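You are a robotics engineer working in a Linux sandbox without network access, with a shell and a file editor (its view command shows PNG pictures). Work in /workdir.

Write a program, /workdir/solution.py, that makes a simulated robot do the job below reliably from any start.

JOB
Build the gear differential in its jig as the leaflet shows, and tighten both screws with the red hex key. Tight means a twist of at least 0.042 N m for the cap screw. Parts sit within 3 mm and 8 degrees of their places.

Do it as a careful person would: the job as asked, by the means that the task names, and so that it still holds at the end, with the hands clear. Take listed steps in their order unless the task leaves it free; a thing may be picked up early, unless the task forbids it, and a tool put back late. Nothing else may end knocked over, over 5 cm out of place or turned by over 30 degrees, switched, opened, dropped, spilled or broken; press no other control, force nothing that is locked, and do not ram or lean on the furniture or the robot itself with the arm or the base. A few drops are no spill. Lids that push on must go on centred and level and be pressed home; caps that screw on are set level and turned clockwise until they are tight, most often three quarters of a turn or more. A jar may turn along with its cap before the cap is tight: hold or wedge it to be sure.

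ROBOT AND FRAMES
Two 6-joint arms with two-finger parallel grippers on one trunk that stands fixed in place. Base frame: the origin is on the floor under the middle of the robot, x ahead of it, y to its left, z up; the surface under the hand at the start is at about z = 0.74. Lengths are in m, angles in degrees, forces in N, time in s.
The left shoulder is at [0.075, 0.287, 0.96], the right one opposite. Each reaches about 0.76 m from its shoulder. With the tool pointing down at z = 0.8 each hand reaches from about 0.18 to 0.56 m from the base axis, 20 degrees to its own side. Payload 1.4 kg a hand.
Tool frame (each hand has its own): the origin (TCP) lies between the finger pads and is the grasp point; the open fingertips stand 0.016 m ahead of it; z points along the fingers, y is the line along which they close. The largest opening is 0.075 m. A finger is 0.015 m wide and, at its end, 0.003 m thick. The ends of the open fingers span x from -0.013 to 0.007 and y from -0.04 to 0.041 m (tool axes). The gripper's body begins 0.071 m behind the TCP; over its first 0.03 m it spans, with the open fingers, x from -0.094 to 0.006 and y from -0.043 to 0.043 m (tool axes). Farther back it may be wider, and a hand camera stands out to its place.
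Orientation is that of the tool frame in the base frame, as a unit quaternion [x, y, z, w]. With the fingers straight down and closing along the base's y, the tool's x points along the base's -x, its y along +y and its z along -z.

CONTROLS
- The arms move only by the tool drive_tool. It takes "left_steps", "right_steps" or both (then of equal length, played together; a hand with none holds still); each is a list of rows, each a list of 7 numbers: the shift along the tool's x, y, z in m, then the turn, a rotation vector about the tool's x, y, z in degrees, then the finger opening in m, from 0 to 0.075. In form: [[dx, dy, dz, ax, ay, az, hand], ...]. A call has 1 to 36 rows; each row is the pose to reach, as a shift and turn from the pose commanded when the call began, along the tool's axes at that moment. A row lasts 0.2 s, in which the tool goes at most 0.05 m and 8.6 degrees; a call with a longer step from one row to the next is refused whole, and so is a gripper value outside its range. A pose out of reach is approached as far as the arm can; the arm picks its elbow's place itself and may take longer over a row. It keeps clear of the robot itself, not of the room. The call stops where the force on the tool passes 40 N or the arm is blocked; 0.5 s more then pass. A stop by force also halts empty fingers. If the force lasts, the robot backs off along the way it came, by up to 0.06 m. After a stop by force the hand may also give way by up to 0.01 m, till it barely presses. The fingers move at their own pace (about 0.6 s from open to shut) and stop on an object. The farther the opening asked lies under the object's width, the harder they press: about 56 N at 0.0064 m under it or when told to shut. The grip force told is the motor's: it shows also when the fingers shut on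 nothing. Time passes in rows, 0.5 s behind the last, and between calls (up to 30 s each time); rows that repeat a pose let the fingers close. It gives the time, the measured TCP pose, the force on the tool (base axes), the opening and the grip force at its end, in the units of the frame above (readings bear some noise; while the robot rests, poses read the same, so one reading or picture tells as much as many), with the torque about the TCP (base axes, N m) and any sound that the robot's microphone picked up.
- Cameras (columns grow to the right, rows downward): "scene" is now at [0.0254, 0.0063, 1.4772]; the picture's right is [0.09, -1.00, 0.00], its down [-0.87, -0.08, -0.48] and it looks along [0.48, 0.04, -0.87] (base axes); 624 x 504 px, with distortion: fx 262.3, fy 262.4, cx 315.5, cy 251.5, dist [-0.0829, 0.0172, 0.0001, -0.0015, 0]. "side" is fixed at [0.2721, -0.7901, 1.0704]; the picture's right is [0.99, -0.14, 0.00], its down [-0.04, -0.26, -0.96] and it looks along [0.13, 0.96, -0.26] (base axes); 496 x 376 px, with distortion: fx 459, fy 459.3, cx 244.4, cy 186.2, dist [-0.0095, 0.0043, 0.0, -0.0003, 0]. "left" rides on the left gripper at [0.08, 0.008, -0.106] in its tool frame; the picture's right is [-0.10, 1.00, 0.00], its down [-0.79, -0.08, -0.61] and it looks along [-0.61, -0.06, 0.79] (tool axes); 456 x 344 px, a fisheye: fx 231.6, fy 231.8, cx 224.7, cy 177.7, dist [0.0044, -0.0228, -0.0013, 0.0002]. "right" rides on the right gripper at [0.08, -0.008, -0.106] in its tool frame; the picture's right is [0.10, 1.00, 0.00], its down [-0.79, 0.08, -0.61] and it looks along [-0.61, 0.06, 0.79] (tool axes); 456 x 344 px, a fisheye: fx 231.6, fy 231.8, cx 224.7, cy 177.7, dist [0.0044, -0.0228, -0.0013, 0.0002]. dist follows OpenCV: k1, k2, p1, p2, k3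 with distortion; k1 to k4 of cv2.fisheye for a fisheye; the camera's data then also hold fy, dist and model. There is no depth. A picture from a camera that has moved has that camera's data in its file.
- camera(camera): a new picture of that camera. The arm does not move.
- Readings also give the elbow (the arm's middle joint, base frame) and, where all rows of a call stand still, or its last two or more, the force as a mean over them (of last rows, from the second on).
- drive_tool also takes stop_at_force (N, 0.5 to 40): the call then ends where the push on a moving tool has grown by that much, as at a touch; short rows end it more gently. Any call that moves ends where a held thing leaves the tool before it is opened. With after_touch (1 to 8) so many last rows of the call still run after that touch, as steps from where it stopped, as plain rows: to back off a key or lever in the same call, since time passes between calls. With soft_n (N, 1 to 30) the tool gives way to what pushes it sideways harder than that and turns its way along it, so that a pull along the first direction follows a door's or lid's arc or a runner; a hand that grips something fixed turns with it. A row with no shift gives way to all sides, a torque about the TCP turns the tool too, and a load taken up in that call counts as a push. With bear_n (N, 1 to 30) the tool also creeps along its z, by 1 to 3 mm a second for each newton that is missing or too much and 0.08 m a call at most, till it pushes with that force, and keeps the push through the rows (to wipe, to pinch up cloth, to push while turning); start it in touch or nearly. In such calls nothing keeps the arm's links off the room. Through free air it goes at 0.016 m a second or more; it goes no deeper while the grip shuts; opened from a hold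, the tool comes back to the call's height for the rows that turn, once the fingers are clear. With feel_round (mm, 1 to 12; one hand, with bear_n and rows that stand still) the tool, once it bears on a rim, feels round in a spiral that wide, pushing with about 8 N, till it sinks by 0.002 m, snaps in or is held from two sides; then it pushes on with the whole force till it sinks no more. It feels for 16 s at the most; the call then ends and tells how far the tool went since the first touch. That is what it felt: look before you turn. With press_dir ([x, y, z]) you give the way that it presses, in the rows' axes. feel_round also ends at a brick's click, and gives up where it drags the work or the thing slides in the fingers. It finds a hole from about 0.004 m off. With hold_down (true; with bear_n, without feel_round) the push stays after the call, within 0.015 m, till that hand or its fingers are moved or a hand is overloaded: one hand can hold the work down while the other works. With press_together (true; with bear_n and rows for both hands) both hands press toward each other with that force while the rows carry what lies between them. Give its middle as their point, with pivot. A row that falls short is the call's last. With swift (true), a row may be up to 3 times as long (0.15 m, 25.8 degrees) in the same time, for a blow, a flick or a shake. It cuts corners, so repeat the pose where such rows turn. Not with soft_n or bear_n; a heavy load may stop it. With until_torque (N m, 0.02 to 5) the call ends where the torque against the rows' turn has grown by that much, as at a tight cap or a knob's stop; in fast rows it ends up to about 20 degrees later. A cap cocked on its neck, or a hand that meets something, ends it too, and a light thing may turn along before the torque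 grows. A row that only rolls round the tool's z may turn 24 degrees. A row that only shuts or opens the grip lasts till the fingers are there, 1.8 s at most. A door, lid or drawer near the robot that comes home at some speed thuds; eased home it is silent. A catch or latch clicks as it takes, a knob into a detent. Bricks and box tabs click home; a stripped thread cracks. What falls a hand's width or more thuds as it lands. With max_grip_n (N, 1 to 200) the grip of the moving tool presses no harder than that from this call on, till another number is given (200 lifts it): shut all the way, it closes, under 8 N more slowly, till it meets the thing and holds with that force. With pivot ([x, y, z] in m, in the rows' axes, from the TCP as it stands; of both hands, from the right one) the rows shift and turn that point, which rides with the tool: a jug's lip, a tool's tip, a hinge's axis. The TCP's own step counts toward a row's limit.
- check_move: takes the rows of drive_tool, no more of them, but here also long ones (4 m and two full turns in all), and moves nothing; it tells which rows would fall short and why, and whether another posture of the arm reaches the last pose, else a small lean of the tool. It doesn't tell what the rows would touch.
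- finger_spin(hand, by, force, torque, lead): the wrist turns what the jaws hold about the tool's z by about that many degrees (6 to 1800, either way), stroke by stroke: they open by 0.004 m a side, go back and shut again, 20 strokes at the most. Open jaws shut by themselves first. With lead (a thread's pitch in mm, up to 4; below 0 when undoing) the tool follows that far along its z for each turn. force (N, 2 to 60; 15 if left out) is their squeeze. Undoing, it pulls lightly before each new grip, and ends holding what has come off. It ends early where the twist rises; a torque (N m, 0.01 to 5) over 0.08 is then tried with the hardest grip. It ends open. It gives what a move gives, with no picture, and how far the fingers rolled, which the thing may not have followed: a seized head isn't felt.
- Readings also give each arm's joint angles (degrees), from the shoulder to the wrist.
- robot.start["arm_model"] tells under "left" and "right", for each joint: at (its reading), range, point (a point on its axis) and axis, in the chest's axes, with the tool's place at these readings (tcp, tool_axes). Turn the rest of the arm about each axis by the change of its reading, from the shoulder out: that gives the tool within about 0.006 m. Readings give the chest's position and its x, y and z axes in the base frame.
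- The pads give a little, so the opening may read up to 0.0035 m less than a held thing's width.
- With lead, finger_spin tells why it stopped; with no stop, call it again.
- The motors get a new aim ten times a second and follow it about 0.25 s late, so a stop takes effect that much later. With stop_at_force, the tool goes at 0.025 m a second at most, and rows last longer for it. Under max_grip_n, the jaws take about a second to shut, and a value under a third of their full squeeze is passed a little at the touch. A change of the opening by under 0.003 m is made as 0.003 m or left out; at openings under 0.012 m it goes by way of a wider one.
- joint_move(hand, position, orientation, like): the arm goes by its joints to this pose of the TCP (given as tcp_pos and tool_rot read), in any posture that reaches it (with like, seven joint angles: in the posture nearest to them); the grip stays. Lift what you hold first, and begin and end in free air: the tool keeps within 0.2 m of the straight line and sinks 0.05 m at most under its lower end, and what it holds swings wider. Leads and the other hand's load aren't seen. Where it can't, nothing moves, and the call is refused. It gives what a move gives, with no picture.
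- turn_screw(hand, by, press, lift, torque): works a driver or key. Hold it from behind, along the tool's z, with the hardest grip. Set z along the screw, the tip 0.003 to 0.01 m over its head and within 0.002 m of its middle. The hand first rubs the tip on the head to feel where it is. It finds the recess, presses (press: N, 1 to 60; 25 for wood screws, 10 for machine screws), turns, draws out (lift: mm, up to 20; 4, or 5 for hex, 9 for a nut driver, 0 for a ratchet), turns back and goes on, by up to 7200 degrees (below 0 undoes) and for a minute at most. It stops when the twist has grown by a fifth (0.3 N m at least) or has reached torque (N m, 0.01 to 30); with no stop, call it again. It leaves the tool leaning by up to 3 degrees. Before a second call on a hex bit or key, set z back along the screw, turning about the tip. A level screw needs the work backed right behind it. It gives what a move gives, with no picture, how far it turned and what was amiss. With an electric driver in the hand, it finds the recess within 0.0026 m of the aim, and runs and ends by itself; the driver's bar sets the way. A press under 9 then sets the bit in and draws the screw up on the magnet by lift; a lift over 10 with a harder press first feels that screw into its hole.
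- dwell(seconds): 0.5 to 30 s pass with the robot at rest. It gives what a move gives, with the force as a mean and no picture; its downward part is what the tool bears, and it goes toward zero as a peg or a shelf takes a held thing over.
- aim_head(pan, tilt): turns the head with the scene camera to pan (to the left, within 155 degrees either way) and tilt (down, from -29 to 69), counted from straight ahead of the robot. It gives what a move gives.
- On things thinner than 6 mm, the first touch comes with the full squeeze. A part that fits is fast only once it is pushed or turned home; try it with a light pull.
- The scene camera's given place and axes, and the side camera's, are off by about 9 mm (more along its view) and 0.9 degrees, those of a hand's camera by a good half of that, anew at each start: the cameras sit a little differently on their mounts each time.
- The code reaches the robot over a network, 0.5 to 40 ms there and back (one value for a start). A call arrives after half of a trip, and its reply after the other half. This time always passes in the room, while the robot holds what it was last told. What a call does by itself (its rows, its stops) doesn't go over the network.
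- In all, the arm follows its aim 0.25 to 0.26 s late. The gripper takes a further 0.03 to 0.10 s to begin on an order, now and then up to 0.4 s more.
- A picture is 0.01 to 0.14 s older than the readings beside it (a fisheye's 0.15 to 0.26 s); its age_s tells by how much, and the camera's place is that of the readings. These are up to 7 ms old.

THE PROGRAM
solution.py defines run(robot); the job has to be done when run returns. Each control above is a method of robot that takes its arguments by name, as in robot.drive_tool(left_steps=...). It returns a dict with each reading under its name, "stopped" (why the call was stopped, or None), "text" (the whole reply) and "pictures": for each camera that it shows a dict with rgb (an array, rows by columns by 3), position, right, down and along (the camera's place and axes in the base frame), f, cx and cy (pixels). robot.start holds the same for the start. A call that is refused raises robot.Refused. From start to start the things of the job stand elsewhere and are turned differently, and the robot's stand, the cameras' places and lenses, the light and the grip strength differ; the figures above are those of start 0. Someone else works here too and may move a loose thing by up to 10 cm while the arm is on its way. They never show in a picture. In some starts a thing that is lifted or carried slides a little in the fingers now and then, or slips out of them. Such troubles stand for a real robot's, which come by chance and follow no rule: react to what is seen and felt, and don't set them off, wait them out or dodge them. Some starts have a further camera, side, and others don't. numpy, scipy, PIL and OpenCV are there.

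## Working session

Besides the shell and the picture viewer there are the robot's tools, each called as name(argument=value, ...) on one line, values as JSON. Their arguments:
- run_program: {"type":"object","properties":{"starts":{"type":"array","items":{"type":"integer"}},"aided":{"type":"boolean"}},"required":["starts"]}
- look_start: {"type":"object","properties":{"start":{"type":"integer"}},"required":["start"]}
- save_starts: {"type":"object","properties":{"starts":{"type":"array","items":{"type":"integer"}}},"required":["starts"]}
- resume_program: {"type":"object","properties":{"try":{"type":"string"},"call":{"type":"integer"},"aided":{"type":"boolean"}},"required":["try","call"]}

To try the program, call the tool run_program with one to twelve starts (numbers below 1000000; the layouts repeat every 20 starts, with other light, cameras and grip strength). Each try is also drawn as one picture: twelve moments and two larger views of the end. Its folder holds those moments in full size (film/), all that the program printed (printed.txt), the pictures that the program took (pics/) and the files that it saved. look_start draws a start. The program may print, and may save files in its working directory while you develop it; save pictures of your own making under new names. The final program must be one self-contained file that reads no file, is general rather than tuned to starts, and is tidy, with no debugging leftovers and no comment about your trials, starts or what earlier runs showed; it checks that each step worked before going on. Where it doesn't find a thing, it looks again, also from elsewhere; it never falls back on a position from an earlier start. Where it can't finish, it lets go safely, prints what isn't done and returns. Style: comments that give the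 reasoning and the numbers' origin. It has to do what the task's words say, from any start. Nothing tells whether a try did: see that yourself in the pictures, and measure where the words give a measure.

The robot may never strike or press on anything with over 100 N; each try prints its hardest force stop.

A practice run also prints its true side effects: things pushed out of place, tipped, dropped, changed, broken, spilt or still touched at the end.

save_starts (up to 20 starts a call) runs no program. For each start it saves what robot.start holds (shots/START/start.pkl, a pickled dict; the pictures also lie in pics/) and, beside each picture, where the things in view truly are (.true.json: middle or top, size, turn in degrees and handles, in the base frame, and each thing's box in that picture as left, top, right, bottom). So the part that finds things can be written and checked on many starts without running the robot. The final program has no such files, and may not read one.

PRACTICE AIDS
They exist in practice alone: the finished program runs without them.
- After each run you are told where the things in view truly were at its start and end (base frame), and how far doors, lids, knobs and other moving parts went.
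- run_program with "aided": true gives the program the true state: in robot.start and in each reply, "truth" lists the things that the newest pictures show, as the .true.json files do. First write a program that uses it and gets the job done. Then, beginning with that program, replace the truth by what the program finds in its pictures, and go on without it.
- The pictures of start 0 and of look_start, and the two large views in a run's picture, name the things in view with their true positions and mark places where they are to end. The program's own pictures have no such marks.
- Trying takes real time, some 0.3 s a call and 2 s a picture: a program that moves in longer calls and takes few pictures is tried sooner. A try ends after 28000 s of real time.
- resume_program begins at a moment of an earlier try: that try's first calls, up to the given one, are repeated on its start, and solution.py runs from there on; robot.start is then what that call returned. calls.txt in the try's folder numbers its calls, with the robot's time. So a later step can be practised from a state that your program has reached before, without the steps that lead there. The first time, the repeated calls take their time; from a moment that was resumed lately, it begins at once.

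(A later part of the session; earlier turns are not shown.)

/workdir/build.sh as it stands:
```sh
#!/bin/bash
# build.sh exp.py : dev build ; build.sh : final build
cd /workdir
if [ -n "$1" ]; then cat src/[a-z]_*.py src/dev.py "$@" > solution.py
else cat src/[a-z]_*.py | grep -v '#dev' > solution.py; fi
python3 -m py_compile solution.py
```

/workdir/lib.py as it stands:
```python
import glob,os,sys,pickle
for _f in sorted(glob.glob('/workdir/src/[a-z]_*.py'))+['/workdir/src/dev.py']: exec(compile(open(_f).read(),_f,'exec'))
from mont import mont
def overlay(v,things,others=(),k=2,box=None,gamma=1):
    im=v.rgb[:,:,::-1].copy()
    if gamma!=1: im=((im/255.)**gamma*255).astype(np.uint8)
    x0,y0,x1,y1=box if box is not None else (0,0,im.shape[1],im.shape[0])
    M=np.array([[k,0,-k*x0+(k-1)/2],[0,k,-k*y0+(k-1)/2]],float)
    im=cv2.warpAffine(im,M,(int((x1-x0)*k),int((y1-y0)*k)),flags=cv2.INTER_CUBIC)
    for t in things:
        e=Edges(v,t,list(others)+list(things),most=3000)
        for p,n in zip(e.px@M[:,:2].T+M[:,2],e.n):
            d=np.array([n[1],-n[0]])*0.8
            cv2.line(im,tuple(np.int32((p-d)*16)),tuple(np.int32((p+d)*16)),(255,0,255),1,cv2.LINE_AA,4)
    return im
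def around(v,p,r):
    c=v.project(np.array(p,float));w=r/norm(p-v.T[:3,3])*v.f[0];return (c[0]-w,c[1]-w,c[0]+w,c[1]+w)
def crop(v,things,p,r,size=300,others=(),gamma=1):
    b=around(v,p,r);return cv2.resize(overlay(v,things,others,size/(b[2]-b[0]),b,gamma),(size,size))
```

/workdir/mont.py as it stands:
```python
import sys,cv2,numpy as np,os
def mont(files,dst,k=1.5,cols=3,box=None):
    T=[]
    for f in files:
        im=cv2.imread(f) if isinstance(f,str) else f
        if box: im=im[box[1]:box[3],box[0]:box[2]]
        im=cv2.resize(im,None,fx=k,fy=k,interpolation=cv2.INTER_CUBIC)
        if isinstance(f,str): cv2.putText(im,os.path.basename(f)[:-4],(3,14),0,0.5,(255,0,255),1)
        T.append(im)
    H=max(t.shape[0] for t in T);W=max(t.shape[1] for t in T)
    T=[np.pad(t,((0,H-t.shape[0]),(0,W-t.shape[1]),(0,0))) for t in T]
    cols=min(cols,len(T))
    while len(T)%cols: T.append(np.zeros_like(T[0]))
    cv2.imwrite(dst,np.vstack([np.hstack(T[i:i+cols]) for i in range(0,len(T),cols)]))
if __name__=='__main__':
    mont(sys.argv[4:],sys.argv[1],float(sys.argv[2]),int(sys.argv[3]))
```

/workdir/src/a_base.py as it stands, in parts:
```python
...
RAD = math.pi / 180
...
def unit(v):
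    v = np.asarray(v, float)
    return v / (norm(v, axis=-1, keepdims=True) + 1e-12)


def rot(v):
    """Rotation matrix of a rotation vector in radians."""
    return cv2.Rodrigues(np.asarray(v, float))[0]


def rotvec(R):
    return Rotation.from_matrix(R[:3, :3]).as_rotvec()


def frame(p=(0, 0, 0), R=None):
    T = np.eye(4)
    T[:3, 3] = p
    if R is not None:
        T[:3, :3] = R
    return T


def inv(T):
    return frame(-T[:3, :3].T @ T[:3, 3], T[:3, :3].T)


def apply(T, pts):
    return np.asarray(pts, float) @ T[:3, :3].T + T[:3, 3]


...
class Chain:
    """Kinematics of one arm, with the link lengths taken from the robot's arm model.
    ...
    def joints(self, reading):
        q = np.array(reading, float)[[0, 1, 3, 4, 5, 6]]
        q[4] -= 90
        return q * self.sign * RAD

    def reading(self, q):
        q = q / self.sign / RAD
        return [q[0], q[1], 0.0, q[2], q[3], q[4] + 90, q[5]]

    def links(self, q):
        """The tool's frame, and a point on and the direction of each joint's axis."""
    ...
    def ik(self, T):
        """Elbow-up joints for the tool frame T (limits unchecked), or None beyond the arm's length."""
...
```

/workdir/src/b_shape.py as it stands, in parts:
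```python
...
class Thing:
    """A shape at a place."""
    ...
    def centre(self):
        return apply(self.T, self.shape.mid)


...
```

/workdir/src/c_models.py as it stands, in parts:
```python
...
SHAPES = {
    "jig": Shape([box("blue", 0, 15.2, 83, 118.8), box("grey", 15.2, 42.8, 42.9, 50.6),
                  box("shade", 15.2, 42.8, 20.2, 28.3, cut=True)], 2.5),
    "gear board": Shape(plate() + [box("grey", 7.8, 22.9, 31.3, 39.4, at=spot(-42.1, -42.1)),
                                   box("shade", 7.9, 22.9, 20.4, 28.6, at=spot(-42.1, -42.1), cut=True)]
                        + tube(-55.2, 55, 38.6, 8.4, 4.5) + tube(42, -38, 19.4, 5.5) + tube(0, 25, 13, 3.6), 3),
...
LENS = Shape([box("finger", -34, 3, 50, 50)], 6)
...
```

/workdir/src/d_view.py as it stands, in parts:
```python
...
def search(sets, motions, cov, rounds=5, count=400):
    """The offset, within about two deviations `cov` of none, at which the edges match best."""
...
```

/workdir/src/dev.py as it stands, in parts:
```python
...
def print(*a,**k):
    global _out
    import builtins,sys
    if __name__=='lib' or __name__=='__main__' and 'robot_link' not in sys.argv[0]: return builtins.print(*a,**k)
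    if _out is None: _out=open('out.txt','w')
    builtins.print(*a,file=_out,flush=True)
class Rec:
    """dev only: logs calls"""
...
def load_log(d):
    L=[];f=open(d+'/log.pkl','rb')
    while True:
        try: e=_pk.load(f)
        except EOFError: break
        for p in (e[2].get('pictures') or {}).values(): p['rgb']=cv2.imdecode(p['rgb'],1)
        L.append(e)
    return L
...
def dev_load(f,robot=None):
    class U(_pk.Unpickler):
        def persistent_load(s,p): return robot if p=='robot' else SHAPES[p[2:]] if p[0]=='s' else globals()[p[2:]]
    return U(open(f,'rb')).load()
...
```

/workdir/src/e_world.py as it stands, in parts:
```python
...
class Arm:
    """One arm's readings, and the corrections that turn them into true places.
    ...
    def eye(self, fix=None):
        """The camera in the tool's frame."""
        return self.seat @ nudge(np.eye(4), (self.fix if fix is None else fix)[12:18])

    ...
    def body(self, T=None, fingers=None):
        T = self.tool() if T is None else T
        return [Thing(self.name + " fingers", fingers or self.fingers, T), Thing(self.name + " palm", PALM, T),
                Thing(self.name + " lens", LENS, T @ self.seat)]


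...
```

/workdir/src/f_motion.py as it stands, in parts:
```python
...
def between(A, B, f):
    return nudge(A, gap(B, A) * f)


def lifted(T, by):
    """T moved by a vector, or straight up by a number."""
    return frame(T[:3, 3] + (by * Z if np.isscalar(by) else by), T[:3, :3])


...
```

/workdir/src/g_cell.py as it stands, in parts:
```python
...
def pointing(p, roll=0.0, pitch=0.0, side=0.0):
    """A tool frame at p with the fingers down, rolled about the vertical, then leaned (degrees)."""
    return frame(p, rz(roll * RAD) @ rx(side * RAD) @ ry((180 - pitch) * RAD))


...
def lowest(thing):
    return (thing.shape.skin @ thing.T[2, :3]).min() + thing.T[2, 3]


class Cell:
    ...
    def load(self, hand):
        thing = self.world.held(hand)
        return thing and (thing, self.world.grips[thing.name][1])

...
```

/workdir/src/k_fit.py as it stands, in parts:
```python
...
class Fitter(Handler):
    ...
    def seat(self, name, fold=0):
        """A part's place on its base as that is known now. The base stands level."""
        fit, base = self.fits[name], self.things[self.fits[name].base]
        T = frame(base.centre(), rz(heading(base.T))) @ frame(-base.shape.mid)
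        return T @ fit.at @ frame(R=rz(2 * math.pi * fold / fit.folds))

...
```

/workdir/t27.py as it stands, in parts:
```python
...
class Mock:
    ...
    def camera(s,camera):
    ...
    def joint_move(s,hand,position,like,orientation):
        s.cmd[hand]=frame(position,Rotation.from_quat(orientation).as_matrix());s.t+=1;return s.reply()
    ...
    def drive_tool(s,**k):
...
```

View /workdir/view/a.png

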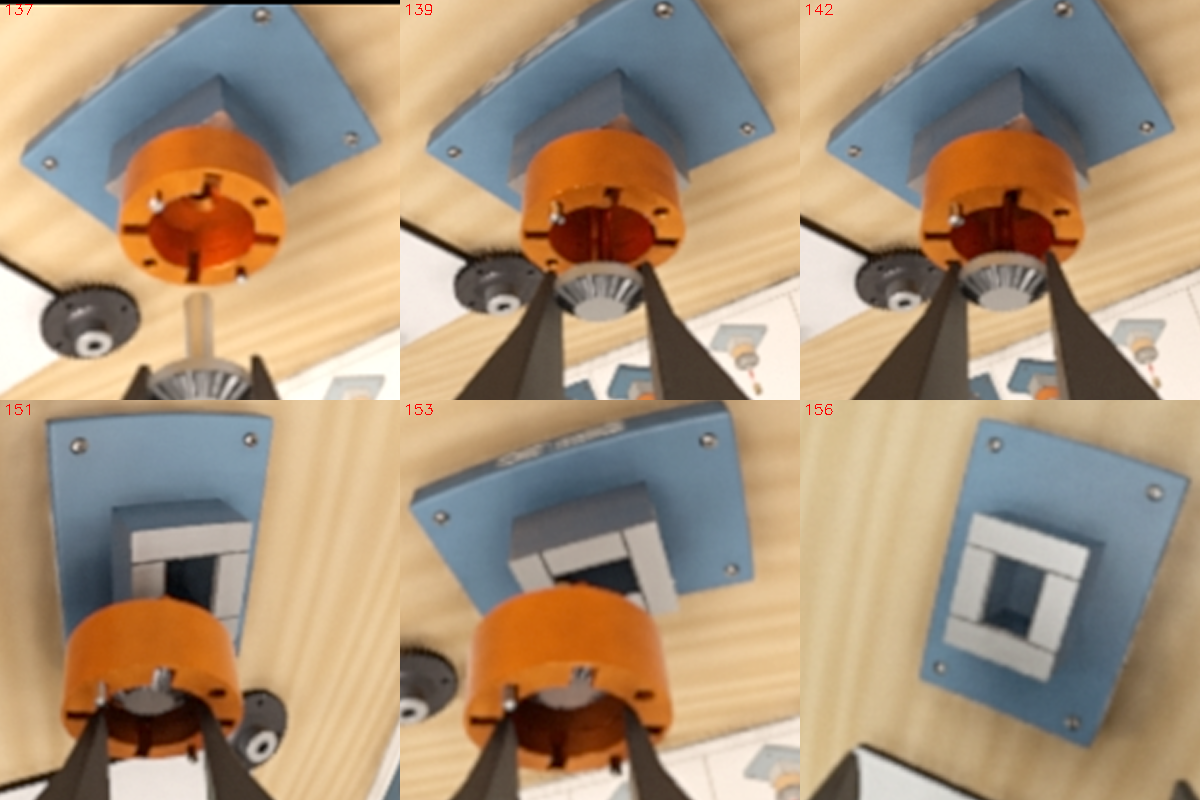

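```bash
cd /workdir && python3 - <<'E'
from lib import *
L=load_log('runs/033_start64')
ch=Chain(L[0][2],'right')
print('crank',ch.crank/RAD,ch.l,ch.lo/RAD,ch.hi/RAD)
aim=None
for i,(n,k,r,_) in enumerate(L[:113]):
    if n=='joint_move' and k['hand']=='right': aim=frame(k['position'],Rotation.from_quat(k['orientation']).as_matrix())
    if n=='drive_tool' and 'right_steps' in k and aim is not None:
        a0=aim
        row=k['right_steps'][-1];aim=aim@frame(row[:3],rot(np.array(row[3:6])*RAD))
        if i>=78:
            q=ch.ik(aim);qq=ch.joints(r['right_joint angles'])
            print(i,(aim[:3,3]*1e3).round(1),(q/RAD).round(1),((qq-q)/RAD).round(1),r['right_tcp_pos'],r['right_ft_force'])
        if i==85:
            for row in k['right_steps']:
                T=a0@frame(row[:3],rot(np.array(row[3:6])*RAD));q=ch.ik(T);print('    ',(T[:3,3]*1e3).round(1),None if q is None else (q/RAD).round(1))
for n in (82,84,86,88,97,113):
    v,th,w,T=dev_load('runs/033_start64/v/%04d.pkl'%n)
    print(n,(T[:3,3]*1e3).round(1),L[n-1][2]['right_tcp_pos'],[ (t['centre'],t['tilt']) for t in L[n][2].get('truth',[]) if 'case' in t['name']],[t.centre() for t in th if t.name=='case'])
E
```

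```text
crank 13.754982113211172 [0.02  0.264 0.252 0.074] [-148.  -88.    2.  -88.  -88. -118.] [ 73. 118. 175.  88.  88. 118.]
79 [336.9 -50.4 774.2] [ 41.4  36.4 105.1  29.   -1.5  -0.8] [-0.   0.  -0.1  0.4  0.   0.2] [0.336, -0.0515, 0.774] [-1.5, -1.0, 0.7]
80 [336.9 -50.4 774.1] [ 41.4  36.4 105.   29.   -1.7  -0.9] [ 0.  -0.   0.1 -0.1  0.1 -0. ] [0.3372, -0.0503, 0.7741] [-1.1, 0.1, -0.5]
81 [336.9 -50.4 774.1] [ 41.4  36.4 105.   29.   -1.7  -0.9] [ 0.1 -0.   0.1 -0.1  0.2 -0. ] [0.3371, -0.0502, 0.7741] [1.3, 0.5, 0.1]
83 [337.1 -50.3 809.5] [ 41.5  32.  102.8  35.5  -1.5  -0.9] [-0.1  0.2  0.2  0.4 -0.1 -0.1] [0.3344, -0.0533, 0.8073] [0.1, 1.0, -1.3]
85 [501.6 -44.3 829.1] [29.6 68.2 32.1 71.1  1.6 12.3] [-0.2  1.4 -0.4  0.8 -0.  -0.1] [0.4976, -0.0475, 0.8186] [2.6, 1.7, -1.2]
     [339.2 -49.6 830.5] [ 41.3  29.7 101.   39.   -1.6  -1.1]
     [338.7 -50.6 851.1] [41.2 27.6 99.1 43.1 -1.7 -1.3]
     [351.9 -51.7 846.2] [40.1 32.2 93.3 46.9 -0.6  0.7]
     [376.2 -44.5 847. ] [38.6 37.  85.1 50.2 -0.2  2.3]
     [401.  -39.1 846.6] [37.1 42.2 76.4 53.8  0.3  4.1]
     [426.1 -36.2 844.5] [35.4 47.8 67.1 57.6  0.7  5.9]
     [451.2 -36.3 840.7] [33.7 53.9 56.9 61.7  1.2  7.9]
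     [475.5 -40.  834.6] [31.7 60.5 45.8 66.2  1.7 10.1]
     [493.6 -46.2 827.9] [30.  66.3 36.1 70.1  2.2 12. ]
     [501.8 -50.6 824. ] [29.1 69.3 31.  72.2  2.4 13. ]
     [501.8 -50.6 824. ] [29.1 69.3 31.  72.2  2.4 13. ]
     [501.8 -50.6 824. ] [29.1 69.3 31.  72.2  2.4 13. ]
     [501.6 -44.3 829.1] [29.6 68.2 32.1 71.1  1.6 12.3]
87 [485.9 -52.7 798.3] [29.6 70.7 34.5 71.4  1.6 11.9] [-0.1 -1.5 -2.2 -0.2  0.1 -0.2] [0.4988, -0.0466, 0.8192] [2.8, 0.9, 6.6]
89 [509.  -39.2 823. ] [29.5 68.8 32.3 68.5  1.2 11.7] [-0.   0.2  0.5 -0.4 -0.2  0.1] [0.5078, -0.0396, 0.8191] [3.4, 1.2, 0.1]
90 [508.6 -39.4 821.8] [29.5 68.7 32.8 68.1  1.  11.5] [ 0.   0.1  0.4 -0.2  0.  -0.1] [0.5076, -0.04, 0.8191] [2.7, 1.6, -0.4]
91 [508.5 -39.5 821.9] [29.5 68.4 33.2 67.9  1.1 11.9] [-0.1  0.9 -1.   0.6  0.1  0.1] [0.5089, -0.0403, 0.8193] [2.9, 1.4, 0.4]
92 [508.5 -39.7 819.3] [29.4 69.3 32.2 68.5  0.9 11.8] [-0.   0.5 -1.1  0.5  0.2 -0.2] [0.5094, -0.0401, 0.8192] [1.8, 0.9, 0.9]
93 [508.2 -39.8 821.4] [29.4 69.6 31.1 69.4  0.9 11.8] [-0.   0.6 -0.7  0.5 -0.2 -0.2] [0.5077, -0.04, 0.8198] [2.7, 1.6, 0.5]
94 [508.1 -39.9 821.2] [29.4 70.  30.4 69.9  0.7 11.5] [ 0.   1.  -1.7  0.9  0.1  0.1] [0.5084, -0.0398, 0.8199] [3.1, 1.3, -0.7]
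95 [507.8 -40.  819.9] [29.4 71.  28.7 71.   0.8 11.7] [ 0.   0.1 -0.1 -0.2  0.  -0.1] [0.5083, -0.0395, 0.8198] [1.9, 1.9, 1.4]
96 [507.8 -40.  819.7] [29.4 71.  28.6 71.   0.9 11.8] [-0.   0.9 -1.8  0.7 -0.   0.1] [0.5094, -0.0389, 0.82] [2.9, 1.7, 2.6]
98 [513.8 -37.3 823.1] [29.4 71.5 26.8 70.8  1.1 11.9] [-0.   0.6  0.6 -0.5  0.2 -0. ] [0.5126, -0.0383, 0.815] [0.8, 1.8, -2.3]
99 [513.8 -37.4 822.9] [29.4 71.3 27.4 70.5  1.3 12.3] [-0.  -0.7  2.4 -1.8  0.  -0.2] [0.5134, -0.0378, 0.8183] [-0.4, -0.5, -0.6]
100 [514.  -37.4 822.9] [29.4 70.1 29.8 68.9  1.3 12.3] [-0.  -0.9  2.5 -0.9  0.   0. ] [0.511, -0.0399, 0.8192] [-1.2, -0.2, -1.3]
101 [514.  -37.5 823.1] [29.4 68.8 32.3 67.3  1.  11.9] [-0.1 -0.6  2.  -0.8  0.1  0. ] [0.5112, -0.0401, 0.8192] [-0.5, 0.1, -1.7]
102 [514.1 -37.6 823.1] [29.3 67.8 34.3 65.9  0.9 11.9] [ 0.  -0.5  2.  -0.5 -0.1  0. ] [0.5099, -0.0398, 0.8188] [1.4, 0.0, -1.2]
103 [514.1 -37.6 823.3] [29.3 66.8 36.3 64.5  0.8 11.7] [ 0.   0.1  0.7  0.1 -0.  -0. ] [0.5111, -0.0392, 0.8189] [2.2, 1.8, 0.0]
104 [514.1 -37.6 823.2] [29.3 66.4 37.  64.   0.8 11.6] [-0.   0.5 -0.2  0.5  0.  -0. ] [0.5119, -0.0385, 0.8197] [2.3, 0.8, -0.8]
105 [514.1 -37.6 823.1] [29.3 66.5 36.8 64.2  1.  11.9] [ 0.1  0.8 -0.8  0.7  0.  -0. ] [0.5127, -0.0382, 0.8201] [0.5, -0.3, -1.7]
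106 [507.5 -41.3 803.3] [29.4 69.  36.3 65.   1.1 11.9] [ 0.  -1.  -0.6  0.4 -0.1  0. ] [0.5102, -0.0394, 0.8148] [-1.4, -1.5, -0.3]
107 [513.5 -37.5 813.5] [29.6 70.5 31.  67.6  1.6 12. ] [-0.1 -1.2  1.3 -1.  -0.2 -0.1] [0.5153, -0.0364, 0.819] [1.2, 0.1, -0.4]
108 [505.3 -39.3 796.6] [29.6 72.3 31.4 67.8 -0.6  6.2] [-0.1 -2.4  1.2 -1.   1.3  3.3] [0.5122, -0.0382, 0.8123] [-2.4, -1.5, 1.4]
109 [513.9 -37.6 805.2] [29.5 71.1 31.8 66.4  0.7  9.5] [-0.1 -1.6  1.4 -0.1  0.1  0.5] [0.5126, -0.0386, 0.8123] [-3.2, -2.0, 0.4]
110 [513.9 -37.6 805.2] [29.5 71.1 31.8 66.4  0.7  9.5] [-0.1 -1.4  1.   0.1  0.1  0.5] [0.5129, -0.0384, 0.8123] [-0.8, -1.0, 0.5]
111 [508.8 -40.2 844.1] [29.5 68.  29.  72.   0.8 10. ] [ 0.  -0.1  0.5 -0.7 -0.  -0. ] [0.51, -0.0399, 0.8425] [1.3, 1.0, 0.0]
112 [513.3 -37.6 864.6] [32.1 57.2 45.7 62.6 16.3 42.3] [ 0.   0.2  0.8 -0.3 -0.1 -0.1] [0.5112, -0.0388, 0.8593] [-0.7, -1.0, -0.5]
82 [340.5 -44.7 778.5] [0.3371, -0.0502, 0.7741] [([0.333, -0.035, 0.762], 0)] [array([ 0.342, -0.044,  0.761])]
84 [337.8 -47.4 811.2] [0.3344, -0.0533, 0.8073] [([0.33, -0.038, 0.795], 1)] [array([ 0.339, -0.047,  0.794])]
86 [521.7 -33.7 849.2] [0.4976, -0.0475, 0.8186] [([0.508, -0.03, 0.822], 1)] [array([ 0.524, -0.033,  0.832])]
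88 [500.8 -46.1 821.1] [0.4988, -0.0466, 0.8192] [([0.493, -0.038, 0.805], 2)] [array([ 0.502, -0.046,  0.804])]
97 [507.  -40.1 821.4] [0.5094, -0.0389, 0.82] [([0.499, -0.032, 0.805], 1)] [array([ 0.509, -0.04 ,  0.804])]
113 [514.1 -35.6 864.6] [0.5112, -0.0388, 0.8593] [([0.505, -0.03, 0.791], 0)] [array([ 0.513, -0.038,  0.79 ])]
```

```bash
cd /workdir && python3 - <<'E'
from lib import *
L=load_log('runs/033_start64')
for i in (83,84,85,86,87):
    n,k,r,_=L[i]
    print(i,n,r.get('t'),[x for x in r if not x.startswith(('left','right'))]);print('   ',r['text'][:300].replace('\n',' ; ') if n=='camera' else [l for l in r['text'].split('\n') if not l.startswith(('left','chest','head','truth'))])
E
sed -n 83,89p runs/033_start64/calls.txt; ls runs/033_start64/pics | sed -n 20,32p; cat runs/033_start64/pics/086*.json | head -50 | tr -d ' \n'; grep -c "relocate" runs/033_start*/out.txt;  grep -h "relocate" runs/033_start{61,62,66,67,72}/out.txt | awk '$3>$2+0.2' | head -20
```

```text
83 drive_tool 181.6 ['stopped', 'text', 't', 'chest position', 'chest axes', 'head pan, tilt', 'truth', 'pictures']
    ['t: 181.6', 'right_tcp_pos: [0.3344, -0.0533, 0.8073]', 'right_tool_rot: [-0.361, 0.929, 0.039, 0.067]', 'right_ft_force: [0.1, 1.0, -1.3]', 'right_wrist_torque: [0.03, -0.01, 0.03]', 'right_opening: 0.0529', 'right_grip_force: 53.6', 'right_joint angles: [41.4, 32.2, 0.0, 103.0, 35.9, 88.4, -1.0]', 'right_elbow: [0.1811, -0.1938, 1.1832]', "right joints allow a turn about the tool's z of: [120.0, -120.0]"]
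84 camera None ['stopped', 'text', 'taken', 'truth', 'pictures']
    taken
85 drive_tool 185.3 ['stopped', 'text', 't', 'chest position', 'chest axes', 'head pan, tilt', 'truth', 'pictures']
    ['t: 185.3', 'right_tcp_pos: [0.4976, -0.0475, 0.8186]', 'right_tool_rot: [-0.149, 0.987, 0.008, 0.06]', 'right_ft_force: [2.6, 1.7, -1.2]', 'right_wrist_torque: [-0.04, 0.05, 0.01]', 'right_opening: 0.0529', 'right_grip_force: 53.8', 'right_joint angles: [29.4, 69.6, 0.0, 31.7, 71.9, 91.6, 12.2]', 'right_elbow: [0.2931, -0.1681, 1.052]', "right joints allow a turn about the tool's z of: [100.0, -130.0]"]
86 camera None ['stopped', 'text', 'taken', 'truth', 'pictures']
    taken
87 drive_tool 188.0 ['stopped', 'text', 't', 'chest position', 'chest axes', 'head pan, tilt', 'truth', 'pictures']
    ['t: 188.0', 'right_tcp_pos: [0.4988, -0.0466, 0.8192]', 'right_tool_rot: [-0.153, 0.986, 0.008, 0.065]', 'right_ft_force: [2.8, 0.9, 6.6]', 'right_wrist_torque: [0.08, -0.03, -0.02]', 'right_opening: 0.0529', 'right_grip_force: 54.1', 'right_joint angles: [29.5, 69.2, 0.0, 32.3, 71.2, 91.7, 11.7]', 'right_elbow: [0.2918, -0.1692, 1.0541]', "right joints allow a turn about the tool's z of: [100.0, -130.0]"]
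83 181.6 s drive_tool
84 181.6 s camera
85 185.3 s drive_tool
86 185.3 s camera
87 188.0 s drive_tool
88 188.0 s camera
89 190.1 s drive_tool
021_left.png
025_right.json
025_right.png
027_right.json
027_right.png
030_right.json
030_right.png
032_right.json
032_right.png
035_right.json
035_right.png
039_left.json
039_left.png
{"position":[0.2694,-0.1256,0.885],"right":[-0.7428,0.6694,0.0149],"down":[0.4632,0.4976,0.7334],"along":[0.4836,0.5516,-0.6797],"f":231.6,"cx":224.7,"cy":177.7,"fy":231.8,"dist":[0.0044,-0.0228,-0.0013,0.0002],"model":"fisheye","age_s":0.22}runs/033_start61/out.txt:48
runs/033_start62/out.txt:0
runs/033_start64/out.txt:46
runs/033_start66/out.txt:4
runs/033_start67/out.txt:0
runs/033_start72/out.txt:0
   relocate {} 0.78
```

```bash
cd /workdir && python3 - <<'E'
from lib import *
for s,i in ((67,36),(67,43),(67,52),(67,61),(67,70),(72,138),(72,141)):
    L=load_log('runs/033_start%d'%s);n,k,r,_=L[i]
    ch=Chain(L[0][2],'left');q=ch.joints(r['left_joint angles'])
    print(s,i,(q/RAD).round(0),r['left_tcp_pos'],(ch.links(q)[1][2:5]*1e3).round(0).tolist(),[l for l in r['text'].split('\n') if 'reach' in l][0][50:200])
print(ch.lo/RAD,ch.hi/RAD,ch.base,ch.tip)
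E
ls runs/033_start67/film | head -20; python3 -c "
import cv2,numpy as np
a=cv2.imread('/workdir/start0/pics/000_side.png');import glob
f=sorted(glob.glob('/workdir/runs/033_start67/film/*.png'));b=cv2.imread(f[-1]);print(b.shape)
b=cv2.resize(b,(int(b.shape[1]*376/b.shape[0]),376));cv2.imwrite('/workdir/view/a.png',np.hstack([a,b]))"
```

```text
67 36 [-61. -18. 155.  35. -39. -85.] [0.2064, 0.1779, 0.8431] [[31.0, 353.0, 1212.0], [132.0, 168.0, 1073.0], [137.0, 159.0, 999.0]] rm can: row 17 (row 17: the arm would meet the robot's body; short by 0.004 m and 2.0 degrees)
67 43 [-63. -11. 152.  33. -40. -64.] [0.2086, 0.1773, 0.8395] [[47.0, 326.0, 1219.0], [137.0, 147.0, 1066.0], [140.0, 140.0, 993.0]] rm can: row 16 (row 16: the arm would meet the robot's body; short by 0.011 m and 3.0 degrees)
67 52 [-58.  14. 134.  42. -29.  38.] [0.2522, 0.1894, 0.8436] [[104.0, 231.0, 1217.0], [200.0, 77.0, 1042.0], [194.0, 87.0, 969.0]] rm can: row 30 (row 30: the arm would meet the robot's body; short by 0.004 m and 3.0 degrees)
67 61 [-60.   0. 140.  39. -22.  36.] [0.2283, 0.1774, 0.8536] [[71.0, 281.0, 1224.0], [171.0, 106.0, 1073.0], [171.0, 106.0, 999.0]] rm can: row 16 (row 16: the arm would meet the robot's body; short by 0.012 m and 7.0 degrees)
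67 70 [-59.  17. 130.  41. -29.  -3.] [0.2346, 0.1619, 0.8277] [[110.0, 218.0, 1213.0], [206.0, 59.0, 1041.0], [201.0, 68.0, 968.0]] rm can: row 24 (row 24: the arm would meet the robot's body; short by 0.008 m and 5.0 degrees)
72 138 [-67.  15. 128.  -3.  -7.  -5.] [0.2337, -0.0635, 0.8424] [[95.0, 219.0, 1215.0], [171.0, 40.0, 1054.0], [190.0, -4.0, 997.0]] rm can: row 19 (row 19: the arm would meet the robot's body; short by 0.022 m and 0.0 degrees)
72 141 [-66.  16. 127.  -1.  -6.  -5.] [0.2325, -0.0609, 0.8377] [[97.0, 216.0, 1214.0], [175.0, 37.0, 1054.0], [194.0, -4.0, 995.0]] rm can: row 3 (row 3: the arm would meet the robot's body; short by 0.019 m and 0.0 degrees)
[-173.  -88.    2.  -88.  -88. -118.] [ 73. 118. 175.  88.  88. 118.] [0.06 0.3  0.96] [0.044 0.    0.166]
00_0s.png
01_10s.png
02_26s.png
03_40s.png
04_53s.png
05_93s.png
06_109s.png
07_136s.png
08_159s.png
09_185s.png
10_211s.png
11_229s.png
(400, 640, 3)
```

View /workdir/view/a.png

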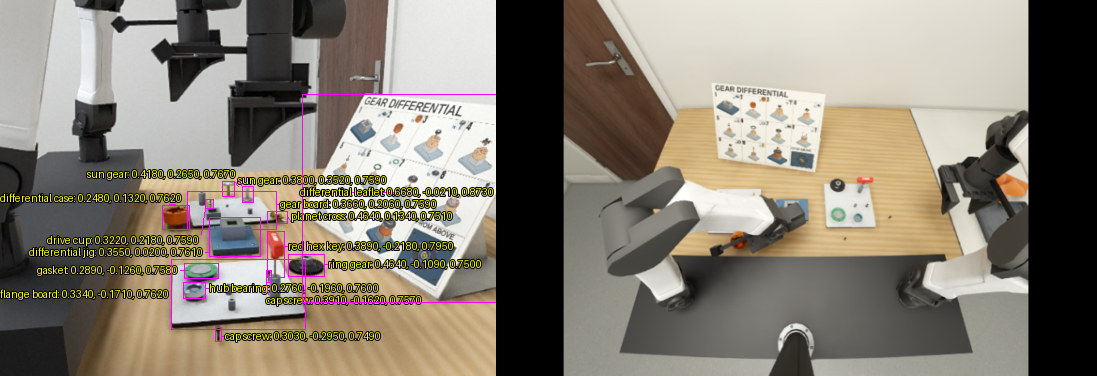

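```bash
cd /workdir && cat > exp34.py <<'E'
def run(robot):
    import traceback
    try: go(Rec(robot))
    except Exception: print(traceback.format_exc());raise
def go(robot):
    L=load_log('/workdir/runs/033_start64');st=L[0][2]
    rows=L[85][1]['right_steps'];ch=Chain(st,'right')
    def rep(tag,r): print(tag,r['t'],r['right_joint angles'],r['right_tcp_pos'],r['right_ft_force'])
    def pic():
        r=robot.camera(camera='right');print('    truth',[(t['centre'],t['tilt']) for t in r.get('truth',[]) if 'case' in t['name']],r['pictures']['right'].get('age_s'))
    r=robot.drive_tool(right_steps=rows);rep('as before',r);pic()
    for i in range(2):
        r=robot.dwell(seconds=0.5);rep('dwell',r);pic()
    D=frame(rows[-1][:3],rot(np.array(rows[-1][3:6])*RAD))
    def back():
        P=[inv(D)@frame(w[:3],rot(np.array(w[3:6])*RAD)) for w in rows[-5::-1]]+[inv(D)]
        P=[frame([0,0,-.02])]+P
        P=sum(([between(a,b,.5),b] for a,b in zip([np.eye(4)]+P,P)),[])
        rep('back',robot.drive_tool(right_steps=[[*T[:3,3],*(rotvec(T)/RAD),0] for T in P]))
    back()
    r=robot.drive_tool(right_steps=rows[:-1]);rep('no last row',r);pic()
    r=robot.dwell(seconds=0.5);rep('dwell',r);pic()
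    D=frame(rows[-2][:3],rot(np.array(rows[-2][3:6])*RAD));back()
    # probing
    ch=Chain(st,'left');ch.lo[0]=-118*RAD
    H=pointing([.30,.17,1.0],-30)
    robot.joint_move(hand='left',position=H[:3,3].tolist(),orientation=Rotation.from_matrix(H[:3,:3]).as_quat().tolist(),like=ch.reading(ch.ik(H)))
    T=pointing([.25,-.42,.98]);robot.joint_move(hand='right',position=T[:3,3].tolist(),orientation=Rotation.from_matrix(T[:3,:3]).as_quat().tolist(),like=Chain(st,'right').reading(Chain(st,'right').ik(T)))
    rng=np.random.default_rng(1);out=[]
    def ok(T):
        q=ch.ik(T);return q is not None and (q>ch.lo+.06).all() and (q<ch.hi-.06).all() and q[3]>-.4
    while len(out)<500:
        p=rng.uniform([.15,-.2,.75],[.30,.42,.90]);T=pointing(p,rng.uniform(-170,110),rng.uniform(-20,55),rng.uniform(-30,30))
        A=lifted(T,np.array([.07,0,.06]))
        if not(ok(T) and ok(A) and all(ok(between(H,A,f)) for f in (.25,.5,.75))) or lowest(Thing('',LENS,T@SEAT))<.745: continue
        P=[inv(H)@A,inv(H)@T]
        try: r=robot.r.check_move(left_steps=[[*D[:3,3],*(rotvec(D)/RAD),.075] for D in P])
        except robot.Refused as e: print(e);continue
        out.append((A,T,r['text']))
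        if len(out)<6: print(r['text'])
    _pk.dump(out,open('probe.pkl','wb'))
SEAT=frame([.08,.008,-.106],np.array([[-.1,1,0],[-.79,-.08,-.61],[-.61,-.06,.79]]).T)
E
./build.sh exp34.py; python3 -c "import solution"
```

```text
(no output)
```

resume_program(try="033_start64", call=84, aided=true)

```text
start 64: the program ran to its end; ended at 214 s after 514 calls; force stops 0; side effects: dif case is still touched; picture: runs/034_start64/film.png
truly, at the start (base frame, m): differential case middle [0.435, 0.044, 0.766], turned 11.0 degrees; sun gear middle [0.465, 0.32, 0.759], turned -108.0 degrees; planet cross middle [0.546, 0.165, 0.755], turned -80.0 degrees; sun gear middle [0.548, 0.23, 0.767], turned -90.0 degrees; gasket middle [0.444, -0.2, 0.758], turned -89.0 degrees; ring gear middle [0.565, -0.152, 0.758], turned -15.0 degrees; hub bearing middle [0.432, -0.27, 0.76], turned -89.0 degrees; drive cup middle [0.386, 0.223, 0.748], turned 90.0 degrees; cap screw middle [0.514, -0.363, 0.749], turned -110.0 degrees; gear board middle [0.493, 0.175, 0.759], turned -90.0 degrees; differential jig middle [0.505, -0.03, 0.761], turned -90.0 degrees; red hex key middle [0.546, -0.291, 0.795], turned -89.0 degrees; flange board middle [0.49, -0.244, 0.762], turned -89.0 degrees; towel tray middle [0.425, -0.845, 0.755], turned -90.0 degrees
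truly, at the end (base frame, m): differential case middle [0.249, -0.432, 0.964], turned -108.0 degrees; sun gear middle [0.465, 0.32, 0.759], turned -108.0 degrees; planet cross middle [0.546, 0.165, 0.755], turned -80.0 degrees; sun gear middle [0.548, 0.23, 0.767], turned -90.0 degrees; gasket middle [0.444, -0.2, 0.758], turned -89.0 degrees; ring gear middle [0.565, -0.152, 0.758], turned -15.0 degrees; hub bearing middle [0.432, -0.27, 0.76], turned -89.0 degrees; drive cup middle [0.386, 0.223, 0.748], turned 90.0 degrees; cap screw middle [0.514, -0.363, 0.749], turned -110.0 degrees; gear board middle [0.493, 0.175, 0.759], turned -90.0 degrees; red hex key middle [0.546, -0.291, 0.795], turned -89.0 degrees; differential jig middle [0.505, -0.03, 0.761], turned -90.0 degrees; flange board middle [0.49, -0.244, 0.762], turned -89.0 degrees
```

```bash
cd /workdir; cut -c1-420 runs/034_start64/out.txt
```

```text
as before 184.9 [29.5, 69.1, 0.0, 32.2, 71.6, 91.7, 12.3] [0.498, -0.0474, 0.8208] [1.5, 1.2, -1.3]
    truth [([0.507, -0.03, 0.823], 1)] 0.225
dwell 185.9 [29.5, 69.2, 0.0, 32.1, 71.5, 91.7, 12.3] [0.4982, -0.047, 0.8203] [3.2, 0.8, 0.2]
    truth [([0.491, -0.039, 0.805], 2)] 0.204
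dwell 187.0 [29.5, 69.2, 0.0, 32.2, 71.5, 91.7, 12.3] [0.4982, -0.047, 0.8203] [4.1, 2.1, -0.3]
    truth [([0.491, -0.039, 0.805], 2)] 0.217
back 191.9 [41.2, 31.1, 0.0, 102.5, 37.1, 88.7, -0.4] [0.3367, -0.0533, 0.8165] [0.6, -0.6, -0.9]
no last row 194.8 [29.2, 71.1, 0.0, 29.4, 73.9, 91.9, 12.5] [0.4961, -0.0514, 0.8161] [3.0, 2.4, -0.3]
    truth [([0.518, -0.024, 0.838], 5)] 0.201
dwell 195.9 [29.2, 71.1, 0.0, 29.4, 73.6, 91.9, 12.6] [0.4977, -0.0503, 0.8161] [2.6, 1.3, -1.1]
    truth [([0.496, -0.037, 0.809], 1)] 0.224
back 200.9 [41.1, 31.2, 0.0, 102.4, 36.9, 88.9, -0.4] [0.3384, -0.0533, 0.8161] [1.4, 0.8, -0.9]
left hand would fall short: row 2 (row 2: the arm would meet the robot's body; short by 0.015 m and 0.0 degrees; no clear posture reaches the last pose from here; it does with the tool turned by [-12.0, 9.0, 0.0] degrees about the base axes)
every row is in reach
left hand would fall short: row 2 (row 2: the arm would meet the robot's body; short by 0.027 m and 0.0 degrees; no clear posture reaches the last pose from here)
every row is in reach
every row is in reach
```

```bash
cd /workdir && cat > t30.py <<'E'
from lib import *
import pickle,re
st=load_log('runs/033_start64')[0][2];arm=Arm(st,'left');ch=arm.chain
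P=pickle.load(open('runs/034_start64/probe.pkl','rb'))
B=[];OK=[]
for A,T,t in P:
    if 'every row' in t: OK.append(T);continue
    m=re.search(r"short: row 2 \(row 2: the arm would meet the robot's body; short by ([0-9.]+) m",t)
    if m: B.append(lifted(T,unit([.07,0,.06])*float(m[1])))
    elif "body" not in t: print(t[:150])
print(len(P),len(OK),len(B))
def parts(T):
    return dict(zip(('fing','palm','lens'),arm.body(T,SHAPES['open'])))
for T in sorted(B,key=lambda T:T[1,3])[::2]:
    q=ch.ik(T);pts=ch.links(q)[1]
    o=''
    for k,t in parts(T).items():
        s=apply(t.T,t.shape.skin);i=(s[:,0]+0*s[:,2]).argmin();o+=' %s %s'%(k,(s[i]*1e3).round().astype(int))
    print((T[:3,3]*1e3).round().astype(int),(q/RAD).round().astype(int),'cam',(apply(T,arm.seat[:3,3])*1e3).round().astype(int),'w',(pts[4]*1e3).round().astype(int),o)
E
python3 t30.py | head -70
cat > exp35.py <<'E'
def run(robot):
    import traceback
    try: go(Rec(robot))
    except Exception: print(traceback.format_exc());raise
def go(robot):
    L=load_log('/workdir/runs/033_start64');st=L[0][2]
    rows=L[85][1]['right_steps'];del L
    F=[frame(w[:3],rot(np.array(w[3:6])*RAD)) for w in rows]
    def rep(tag,r): print(tag,r['t'],r['right_joint angles'],r['right_tcp_pos'],r['right_ft_force'])
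    def pic():
        r=robot.camera(camera='right');print('    truth',[(t['centre'],t['tilt']) for t in r.get('truth',[]) if 'case' in t['name']],r['pictures']['right'].get('age_s'))
    def go(P): return robot.drive_tool(right_steps=[[*T[:3,3],*(rotvec(T)/RAD),0] for T in P])
    def split(P,n): return [between(a,b,(i+1)/n) for a,b in zip([np.eye(4)]+P,P) for i in range(n)]
    def back(D,k):
        P=[frame([0,0,-.01])]+[inv(D)@T for T in F[k::-1]]+[inv(D)]
        rep('back',go(split(P,2)))
    rep('t0',robot.dwell(seconds=.5))
    for tag,P,k in (('long hold',F[:12]+F[11:12]*5,8),('no hold',F[:10],8),('half speed',split(F[:10],2)+F[10:],8),('slow end',F[:7]+split(F[:10],3)[21:]+F[10:],8),('short',F[:8]+F[7:8]*2,6)):
        rep(tag+' %d'%len(P),go(P));pic();rep('  dwell',robot.dwell(seconds=.5));pic();back(P[-1],k)
E
./build.sh exp35.py; python3 -c "import solution"
```

```text
left hand would fall short: row 2 (row 2: the arm would meet the other arm; short by 0.061 m and 0.0 degrees; no clear posture reaches the last pose f
500 287 206
[ 278 -196  836] [-73  54  63  41 -34 -46] cam [ 159 -149  868] w [ 206 -186  992]  fing [ 220 -246  868] palm [ 127 -161  889] lens [ 115 -155  851]
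[ 297 -178  863] [-72  38  93   7 -32 -23] cam [ 191 -100  868] w [ 204 -134 1000]  fing [ 223 -209  886] palm [ 148 -134 1001] lens [ 147 -103  886]
[ 262 -171  846] [-77  40  93   9 -35  -3] cam [180 -69 867] w [ 159 -143  981]  fing [ 179 -183  850] palm [ 104 -144  984] lens [134 -63 879]
[ 205 -170  867] [-67  46  66  50  19  10] cam [216 -55 933] w [ 245 -146 1033]  fing [ 152 -152  931] palm [ 153 -149  933] lens [187 -44 918]
[ 217 -162  841] [-74  50  64  59   7  71] cam [ 296 -108  933] w [ 196 -160 1012]  fing [ 124 -144  902] palm [ 108 -154  908] lens [267 -97 947]
[ 197 -157  801] [-74  44  84  39 -16 -77] cam [  87 -144  874] w [ 184 -132  971]  fing [170 -88 840] palm [  70 -136  904] lens [  44 -165  874]
[ 192 -151  875] [-61  35  91  34  49  64] cam [291 -63 878] w [ 265  -78 1012]  fing [ 144 -109  967] palm [ 137 -116  980] lens [271 -45 898]
[ 219 -149  862] [-79  42  77  42 -27  -3] cam [155 -53 927] w [ 145 -156 1017]  fing [ 137 -156  879] palm [  92 -154 1031] lens [113 -48 949]
[ 270 -145  844] [-74  61  47  77 -42 -97] cam [ 146 -184  868] w [ 196 -176  996]  fing [ 209 -101  880] palm [ 119 -190  889] lens [ 103 -170  854]
[ 206 -133  871] [-78  48  62  63 -13  22] cam [201 -49 973] w [ 159 -166 1033]  fing [ 119 -194  909] palm [ 105 -207  955] lens [ 168  -41 1006]
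[ 208 -119  842] [-68  40  81  45   4  -6] cam [176 -22 927] w [ 225 -117 1013]  fing [ 147 -130  899] palm [ 146 -118  942] lens [138   6 928]
[ 223 -103  851] [-74  29  99  28 -14   5] cam [179   3 917] w [ 173  -92 1015]  fing [ 144 -101  880] palm [ 122  -83 1036] lens [141  14 944]
[237 -93 789] [-64  33 110  18 -11 -76] cam [129 -84 864] w [226 -46 954]  fing [203 -23 819] palm [112 -75 893] lens [ 85 -68 858]
[195 -86 828] [-73  32  98  39 -18 -57] cam [ 89 -52 899] w [178 -83 999]  fing [ 156 -142  876] palm [ 67 -67 929] lens [ 42 -58 895]
[207 -84 856] [-56  20 121   8  46  56] cam [285  23 857] w [256  12 991]  fing [146 -47 943] palm [140 -55 957] lens [261  37 875]
[252 -81 820] [-71  26 117   4 -11  31] cam [239  36 881] w [183 -48 974]  fing [ 158 -122  866] palm [132 -38 993] lens [202  56 903]
[207 -74 843] [-65  39  83  54  14  24] cam [233  21 932] w [ 240  -91 1011]  fing [154 -60 907] palm [154 -61 908] lens [207  36 919]
[216 -60 789] [-65  42  91  43  -1 -19] cam [161   8 889] w [238 -82 958]  fing [164 -97 842] palm [139  -2 919] lens [117  23 895]
[197 -56 868] [-62  40  79  64  12 -10] cam [177  18 976] w [ 259  -80 1027]  fing [156 -87 934] palm [156 -86 937] lens [138  38 993]
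[220 -50 828] [-67  32  99  40   1  13] cam [208  46 919] w [217 -65 999]  fing [153 -47 878] palm [150 -38 921] lens [180  84 925]
[212 -47 854] [-62  10 130   7  22  57] cam [272  63 896] w [ 203   28 1009]  fing [122 -29 920] palm [111 -39 933] lens [242  73 906]
[201 -37 880] [-80  14 118  25 -23  21] cam [172  69 953] w [ 118  -30 1031]  fing [108 -92 913] palm [  65  -27 1047] lens [133  83 974]
[223 -32 857] [-72  10 129  11  -6  48] cam [243  77 930] w [ 157    6 1011]  fing [118 -46 895] palm [ 96 -42 938] lens [208  79 936]
[211 -28 836] [-72  45  79  70 -26 -50] cam [107 -22 918] w [ 191 -105  989]  fing [166 -96 853] palm [ 84 -49 934] lens [ 60 -21 913]
[276 -15 807] [-61  23 121  21 -26 -95] cam [165 -59 865] w [224   9 969]  fing [211  31 833] palm [142 -57 888] lens [119 -58 855]
[263  -5 811] [-64  46  82  64  -5  54] cam [310  33 928] w [243 -82 963]  fing [171 -51 856] palm [161 -69 855] lens [278  27 943]
[286  -4 788] [-64  43  95  42 -32 -27] cam [181  28 862] w [238 -69 940]  fing [225 -59 802] palm [151   8 876] lens [135  36 853]
[203  -2 872] [-57   2 132  14  20  16] cam [196 124 911] w [ 215   61 1031]  fing [140  23 921] palm [140  27 922] lens [167 159 897]
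[212   1 827] [-53  12 133  19   6 -94] cam [138 -15 936] w [231  75 981]  fing [162  57 862] palm [126  -5 965] lens [ 91 -15 941]
[239   4 828] [-68  22 116  29 -13  20] cam [211  96 919] w [192 -19 992]  fing [162  10 860] palm [ 142  -15 1017] lens [175 100 949]
[222  12 860] [-68  -5 152 -16 -12  10] cam [172 134 874] w [ 150   81 1000]  fing [140  22 875] palm [  96   91 1012] lens [131 152 890]
[275  18 797] [-67  44  94  62 -15 100] cam [341 -21 905] w [213 -56 939]  fing [182  42 855] palm [158  23 892] lens [316  -7 922]
[210  19 857] [-70  43  81  76 -22 -26] cam [136  32 966] w [202 -85 994]  fing [150 -36 874] palm [109  10 983] lens [ 90  43 974]
[173  23 769] [-56  22 134  12   9 -55] cam [ 96  60 870] w [220  62 930]  fing [165 -19 764] palm [ 90  40 884] lens [ 53  47 886]
[199  30 842] [-66  25 107  52 -15 -39] cam [110  56 937] w [ 203  -18 1007]  fing [155 -31 878] palm [ 89  34 961] lens [ 63  58 940]
[254  39 803] [-48  12 139  -1   9  -5] cam [186 141 855] w [248  91 967]  fing [192  26 858] palm [159 144 883] lens [142 157 851]
[284  41 829] [-60  47  81  80 -36 -95] cam [184 -38 864] w [266 -53 973]  fing [230  53 891] palm [165 -53 886] lens [136 -35 862]
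[210  44 808] [-53   3 151  -6   2 -44] cam [107 104 867] w [202 112 966]  fing [174  11 876] palm [ 87 101 901] lens [ 60  96 868]
[215  61 821] [-69  14 130  29 -32 -53] cam [ 94  80 872] w [161  33 982]  fing [169  -3 849] palm [ 67  60 893] lens [ 49  74 857]
[233  62 804] [-58   5 147   7 -21 -89] cam [120  30 866] w [186 101 964]  fing [172 114 827] palm [ 98  35 889] lens [ 74  34 856]
[186  65 881] [-62  -7 134  34  11  43] cam [216 172 953] w [ 176   86 1052]  fing [104  34 953] palm [ 99  18 962] lens [186 170 971]
[207  72 868] [-70   2 131  32 -24  -8] cam [130 152 940] w [ 149   48 1028]  fing [130  48 891] palm [ 96 148 958] lens [ 90 148 966]
[181  74 822] [-61  17 123  47 -12 -68] cam [ 89  53 915] w [203  45 990]  fing [161 125 885] palm [ 78  53 945] lens [ 46  72 925]
[207  76 833] [-51  22 115  55  24  72] cam [293 151 901] w [260  57 996]  fing [147  51 925] palm [140  35 934] lens [269 152 925]
[239  81 839] [-61   1 140  20  -5  53] cam [254 175 931] w [ 182   81 1001]  fing [139  49 879] palm [121  42 923] lens [219 173 939]
[190  85 884] [-41 -24 155  21  12 -82] cam [100  92 981] w [ 190  188 1022]  fing [138 148 900] palm [  85  108 1006] lens [ 53  92 983]
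[263  88 788] [-53  27 119  39   2  72] cam [323 143 892] w [251  44 954]  fing [172  60 848] palm [161  44 852] lens [293 143 910]
[223  89 807] [-33   3 157 -11  36  19] cam [191 216 826] w [239 182 950]  fing [162 110 861] palm [160 143 890] lens [154 241 812]
[201  92 845] [-52  -8 145  19   2 -12] cam [126 179 910] w [ 196  123 1014]  fing [143  66 899] palm [100 177 939] lens [ 80 192 909]
[210  98 853] [-42 -17 155  10  26  35] cam [205 227 883] w [ 202  172 1008]  fing [142 130 891] palm [139 160 923] lens [177 251 912]
[198 101 825] [-44 -15 163   0   4 -54] cam [ 88 135 890] w [184 180 977]  fing [170 178 840] palm [ 71 152 915] lens [ 45 115 897]
[241 112 755] [-46  28 127  31  14  69] cam [304 191 840] w [266  89 924]  fing [169  76 834] palm [162  58 840] lens [277 188 859]
[193 116 808] [-63   9 138  34 -26 -66] cam [ 79 102 874] w [170  81 975]  fing [162 167 867] palm [ 61  99 903] lens [ 37  82 864]
[199 116 879] [-41 -17 144  40  31  83] cam [269 218 927] w [ 206  174 1041]  fing [116 132 953] palm [105 120 966] lens [240 228 940]
[199 121 845] [-57  -3 139  33 -12 -25] cam [108 171 927] w [ 189  105 1016]  fing [148  71 889] palm [ 83 156 953] lens [ 60 174 928]
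[205 125 869] [-68  -6 139  35 -28 -12] cam [117 193 940] w [ 144   89 1025]  fing [131  91 888] palm [ 82 184 956] lens [ 75 213 931]
[293 132 834] [-33  -9 158 -10  -4 -32] cam [168 163 866] w [232 187 985]  fing [251  88 891] palm [142 154 895] lens [125 145 856]
[206 141 842] [-63  13 127  60  -5 100] cam [291 119 941] w [175  71 996]  fing [120 158 913] palm [101 152 916] lens [267 130 961]
[203 147 853] [-41  16 120  67  22  92] cam [305 208 912] w [ 268  119 1010]  fing [149 131 951] palm [141 118 957] lens [284 212 937]
[193 149 855] [-62  -2 137  44 -26 -42] cam [ 84 165 930] w [ 167   99 1018]  fing [149  83 882] palm [ 60 142 953] lens [ 37 162 922]
[311 157 822] [-48  17 129  32 -47 -71] cam [194  98 842] w [250  87 967]  fing [248 185 869] palm [169  84 863] lens [148 109 833]
[201 157 880] [-65 -15 143  41 -16  32] cam [181 241 981] w [ 142  122 1038]  fing [116  91 911] palm [  92  124 1061] lens [ 145  247 1010]
[213 163 836] [-54  12 130  46 -19 -17] cam [135 187 940] w [215  87 990]  fing [161 105 863] palm [111 165 961] lens [ 88 193 946]
[265 166 801] [-46  19 129  43  -3  86] cam [333 202 909] w [251 105 961]  fing [172 143 861] palm [159 128 863] lens [304 204 928]
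[208 172 859] [ -4  -9 154  33  56  57] cam [181 301 856] w [233 288 983]  fing [150 204 910] palm [150 207 911] lens [143 324 840]
[259 173 808] [-49  14 134  43  -8 103] cam [336 176 916] w [225 113 965]  fing [164 181 868] palm [147 172 869] lens [308 185 932]
[171 175 858] [ -18    0  142   61   15 -107] cam [214 111 965] w [ 241  241 1001]  fing [128 178 861] palm [132 274 923] lens [185  96 965]
[255 182 763] [ -45   38  117   57  -33 -103] cam [189  72 796] w [270  87 906]  fing [199 174 824] palm [177  51 818] lens [143  62 794]
```

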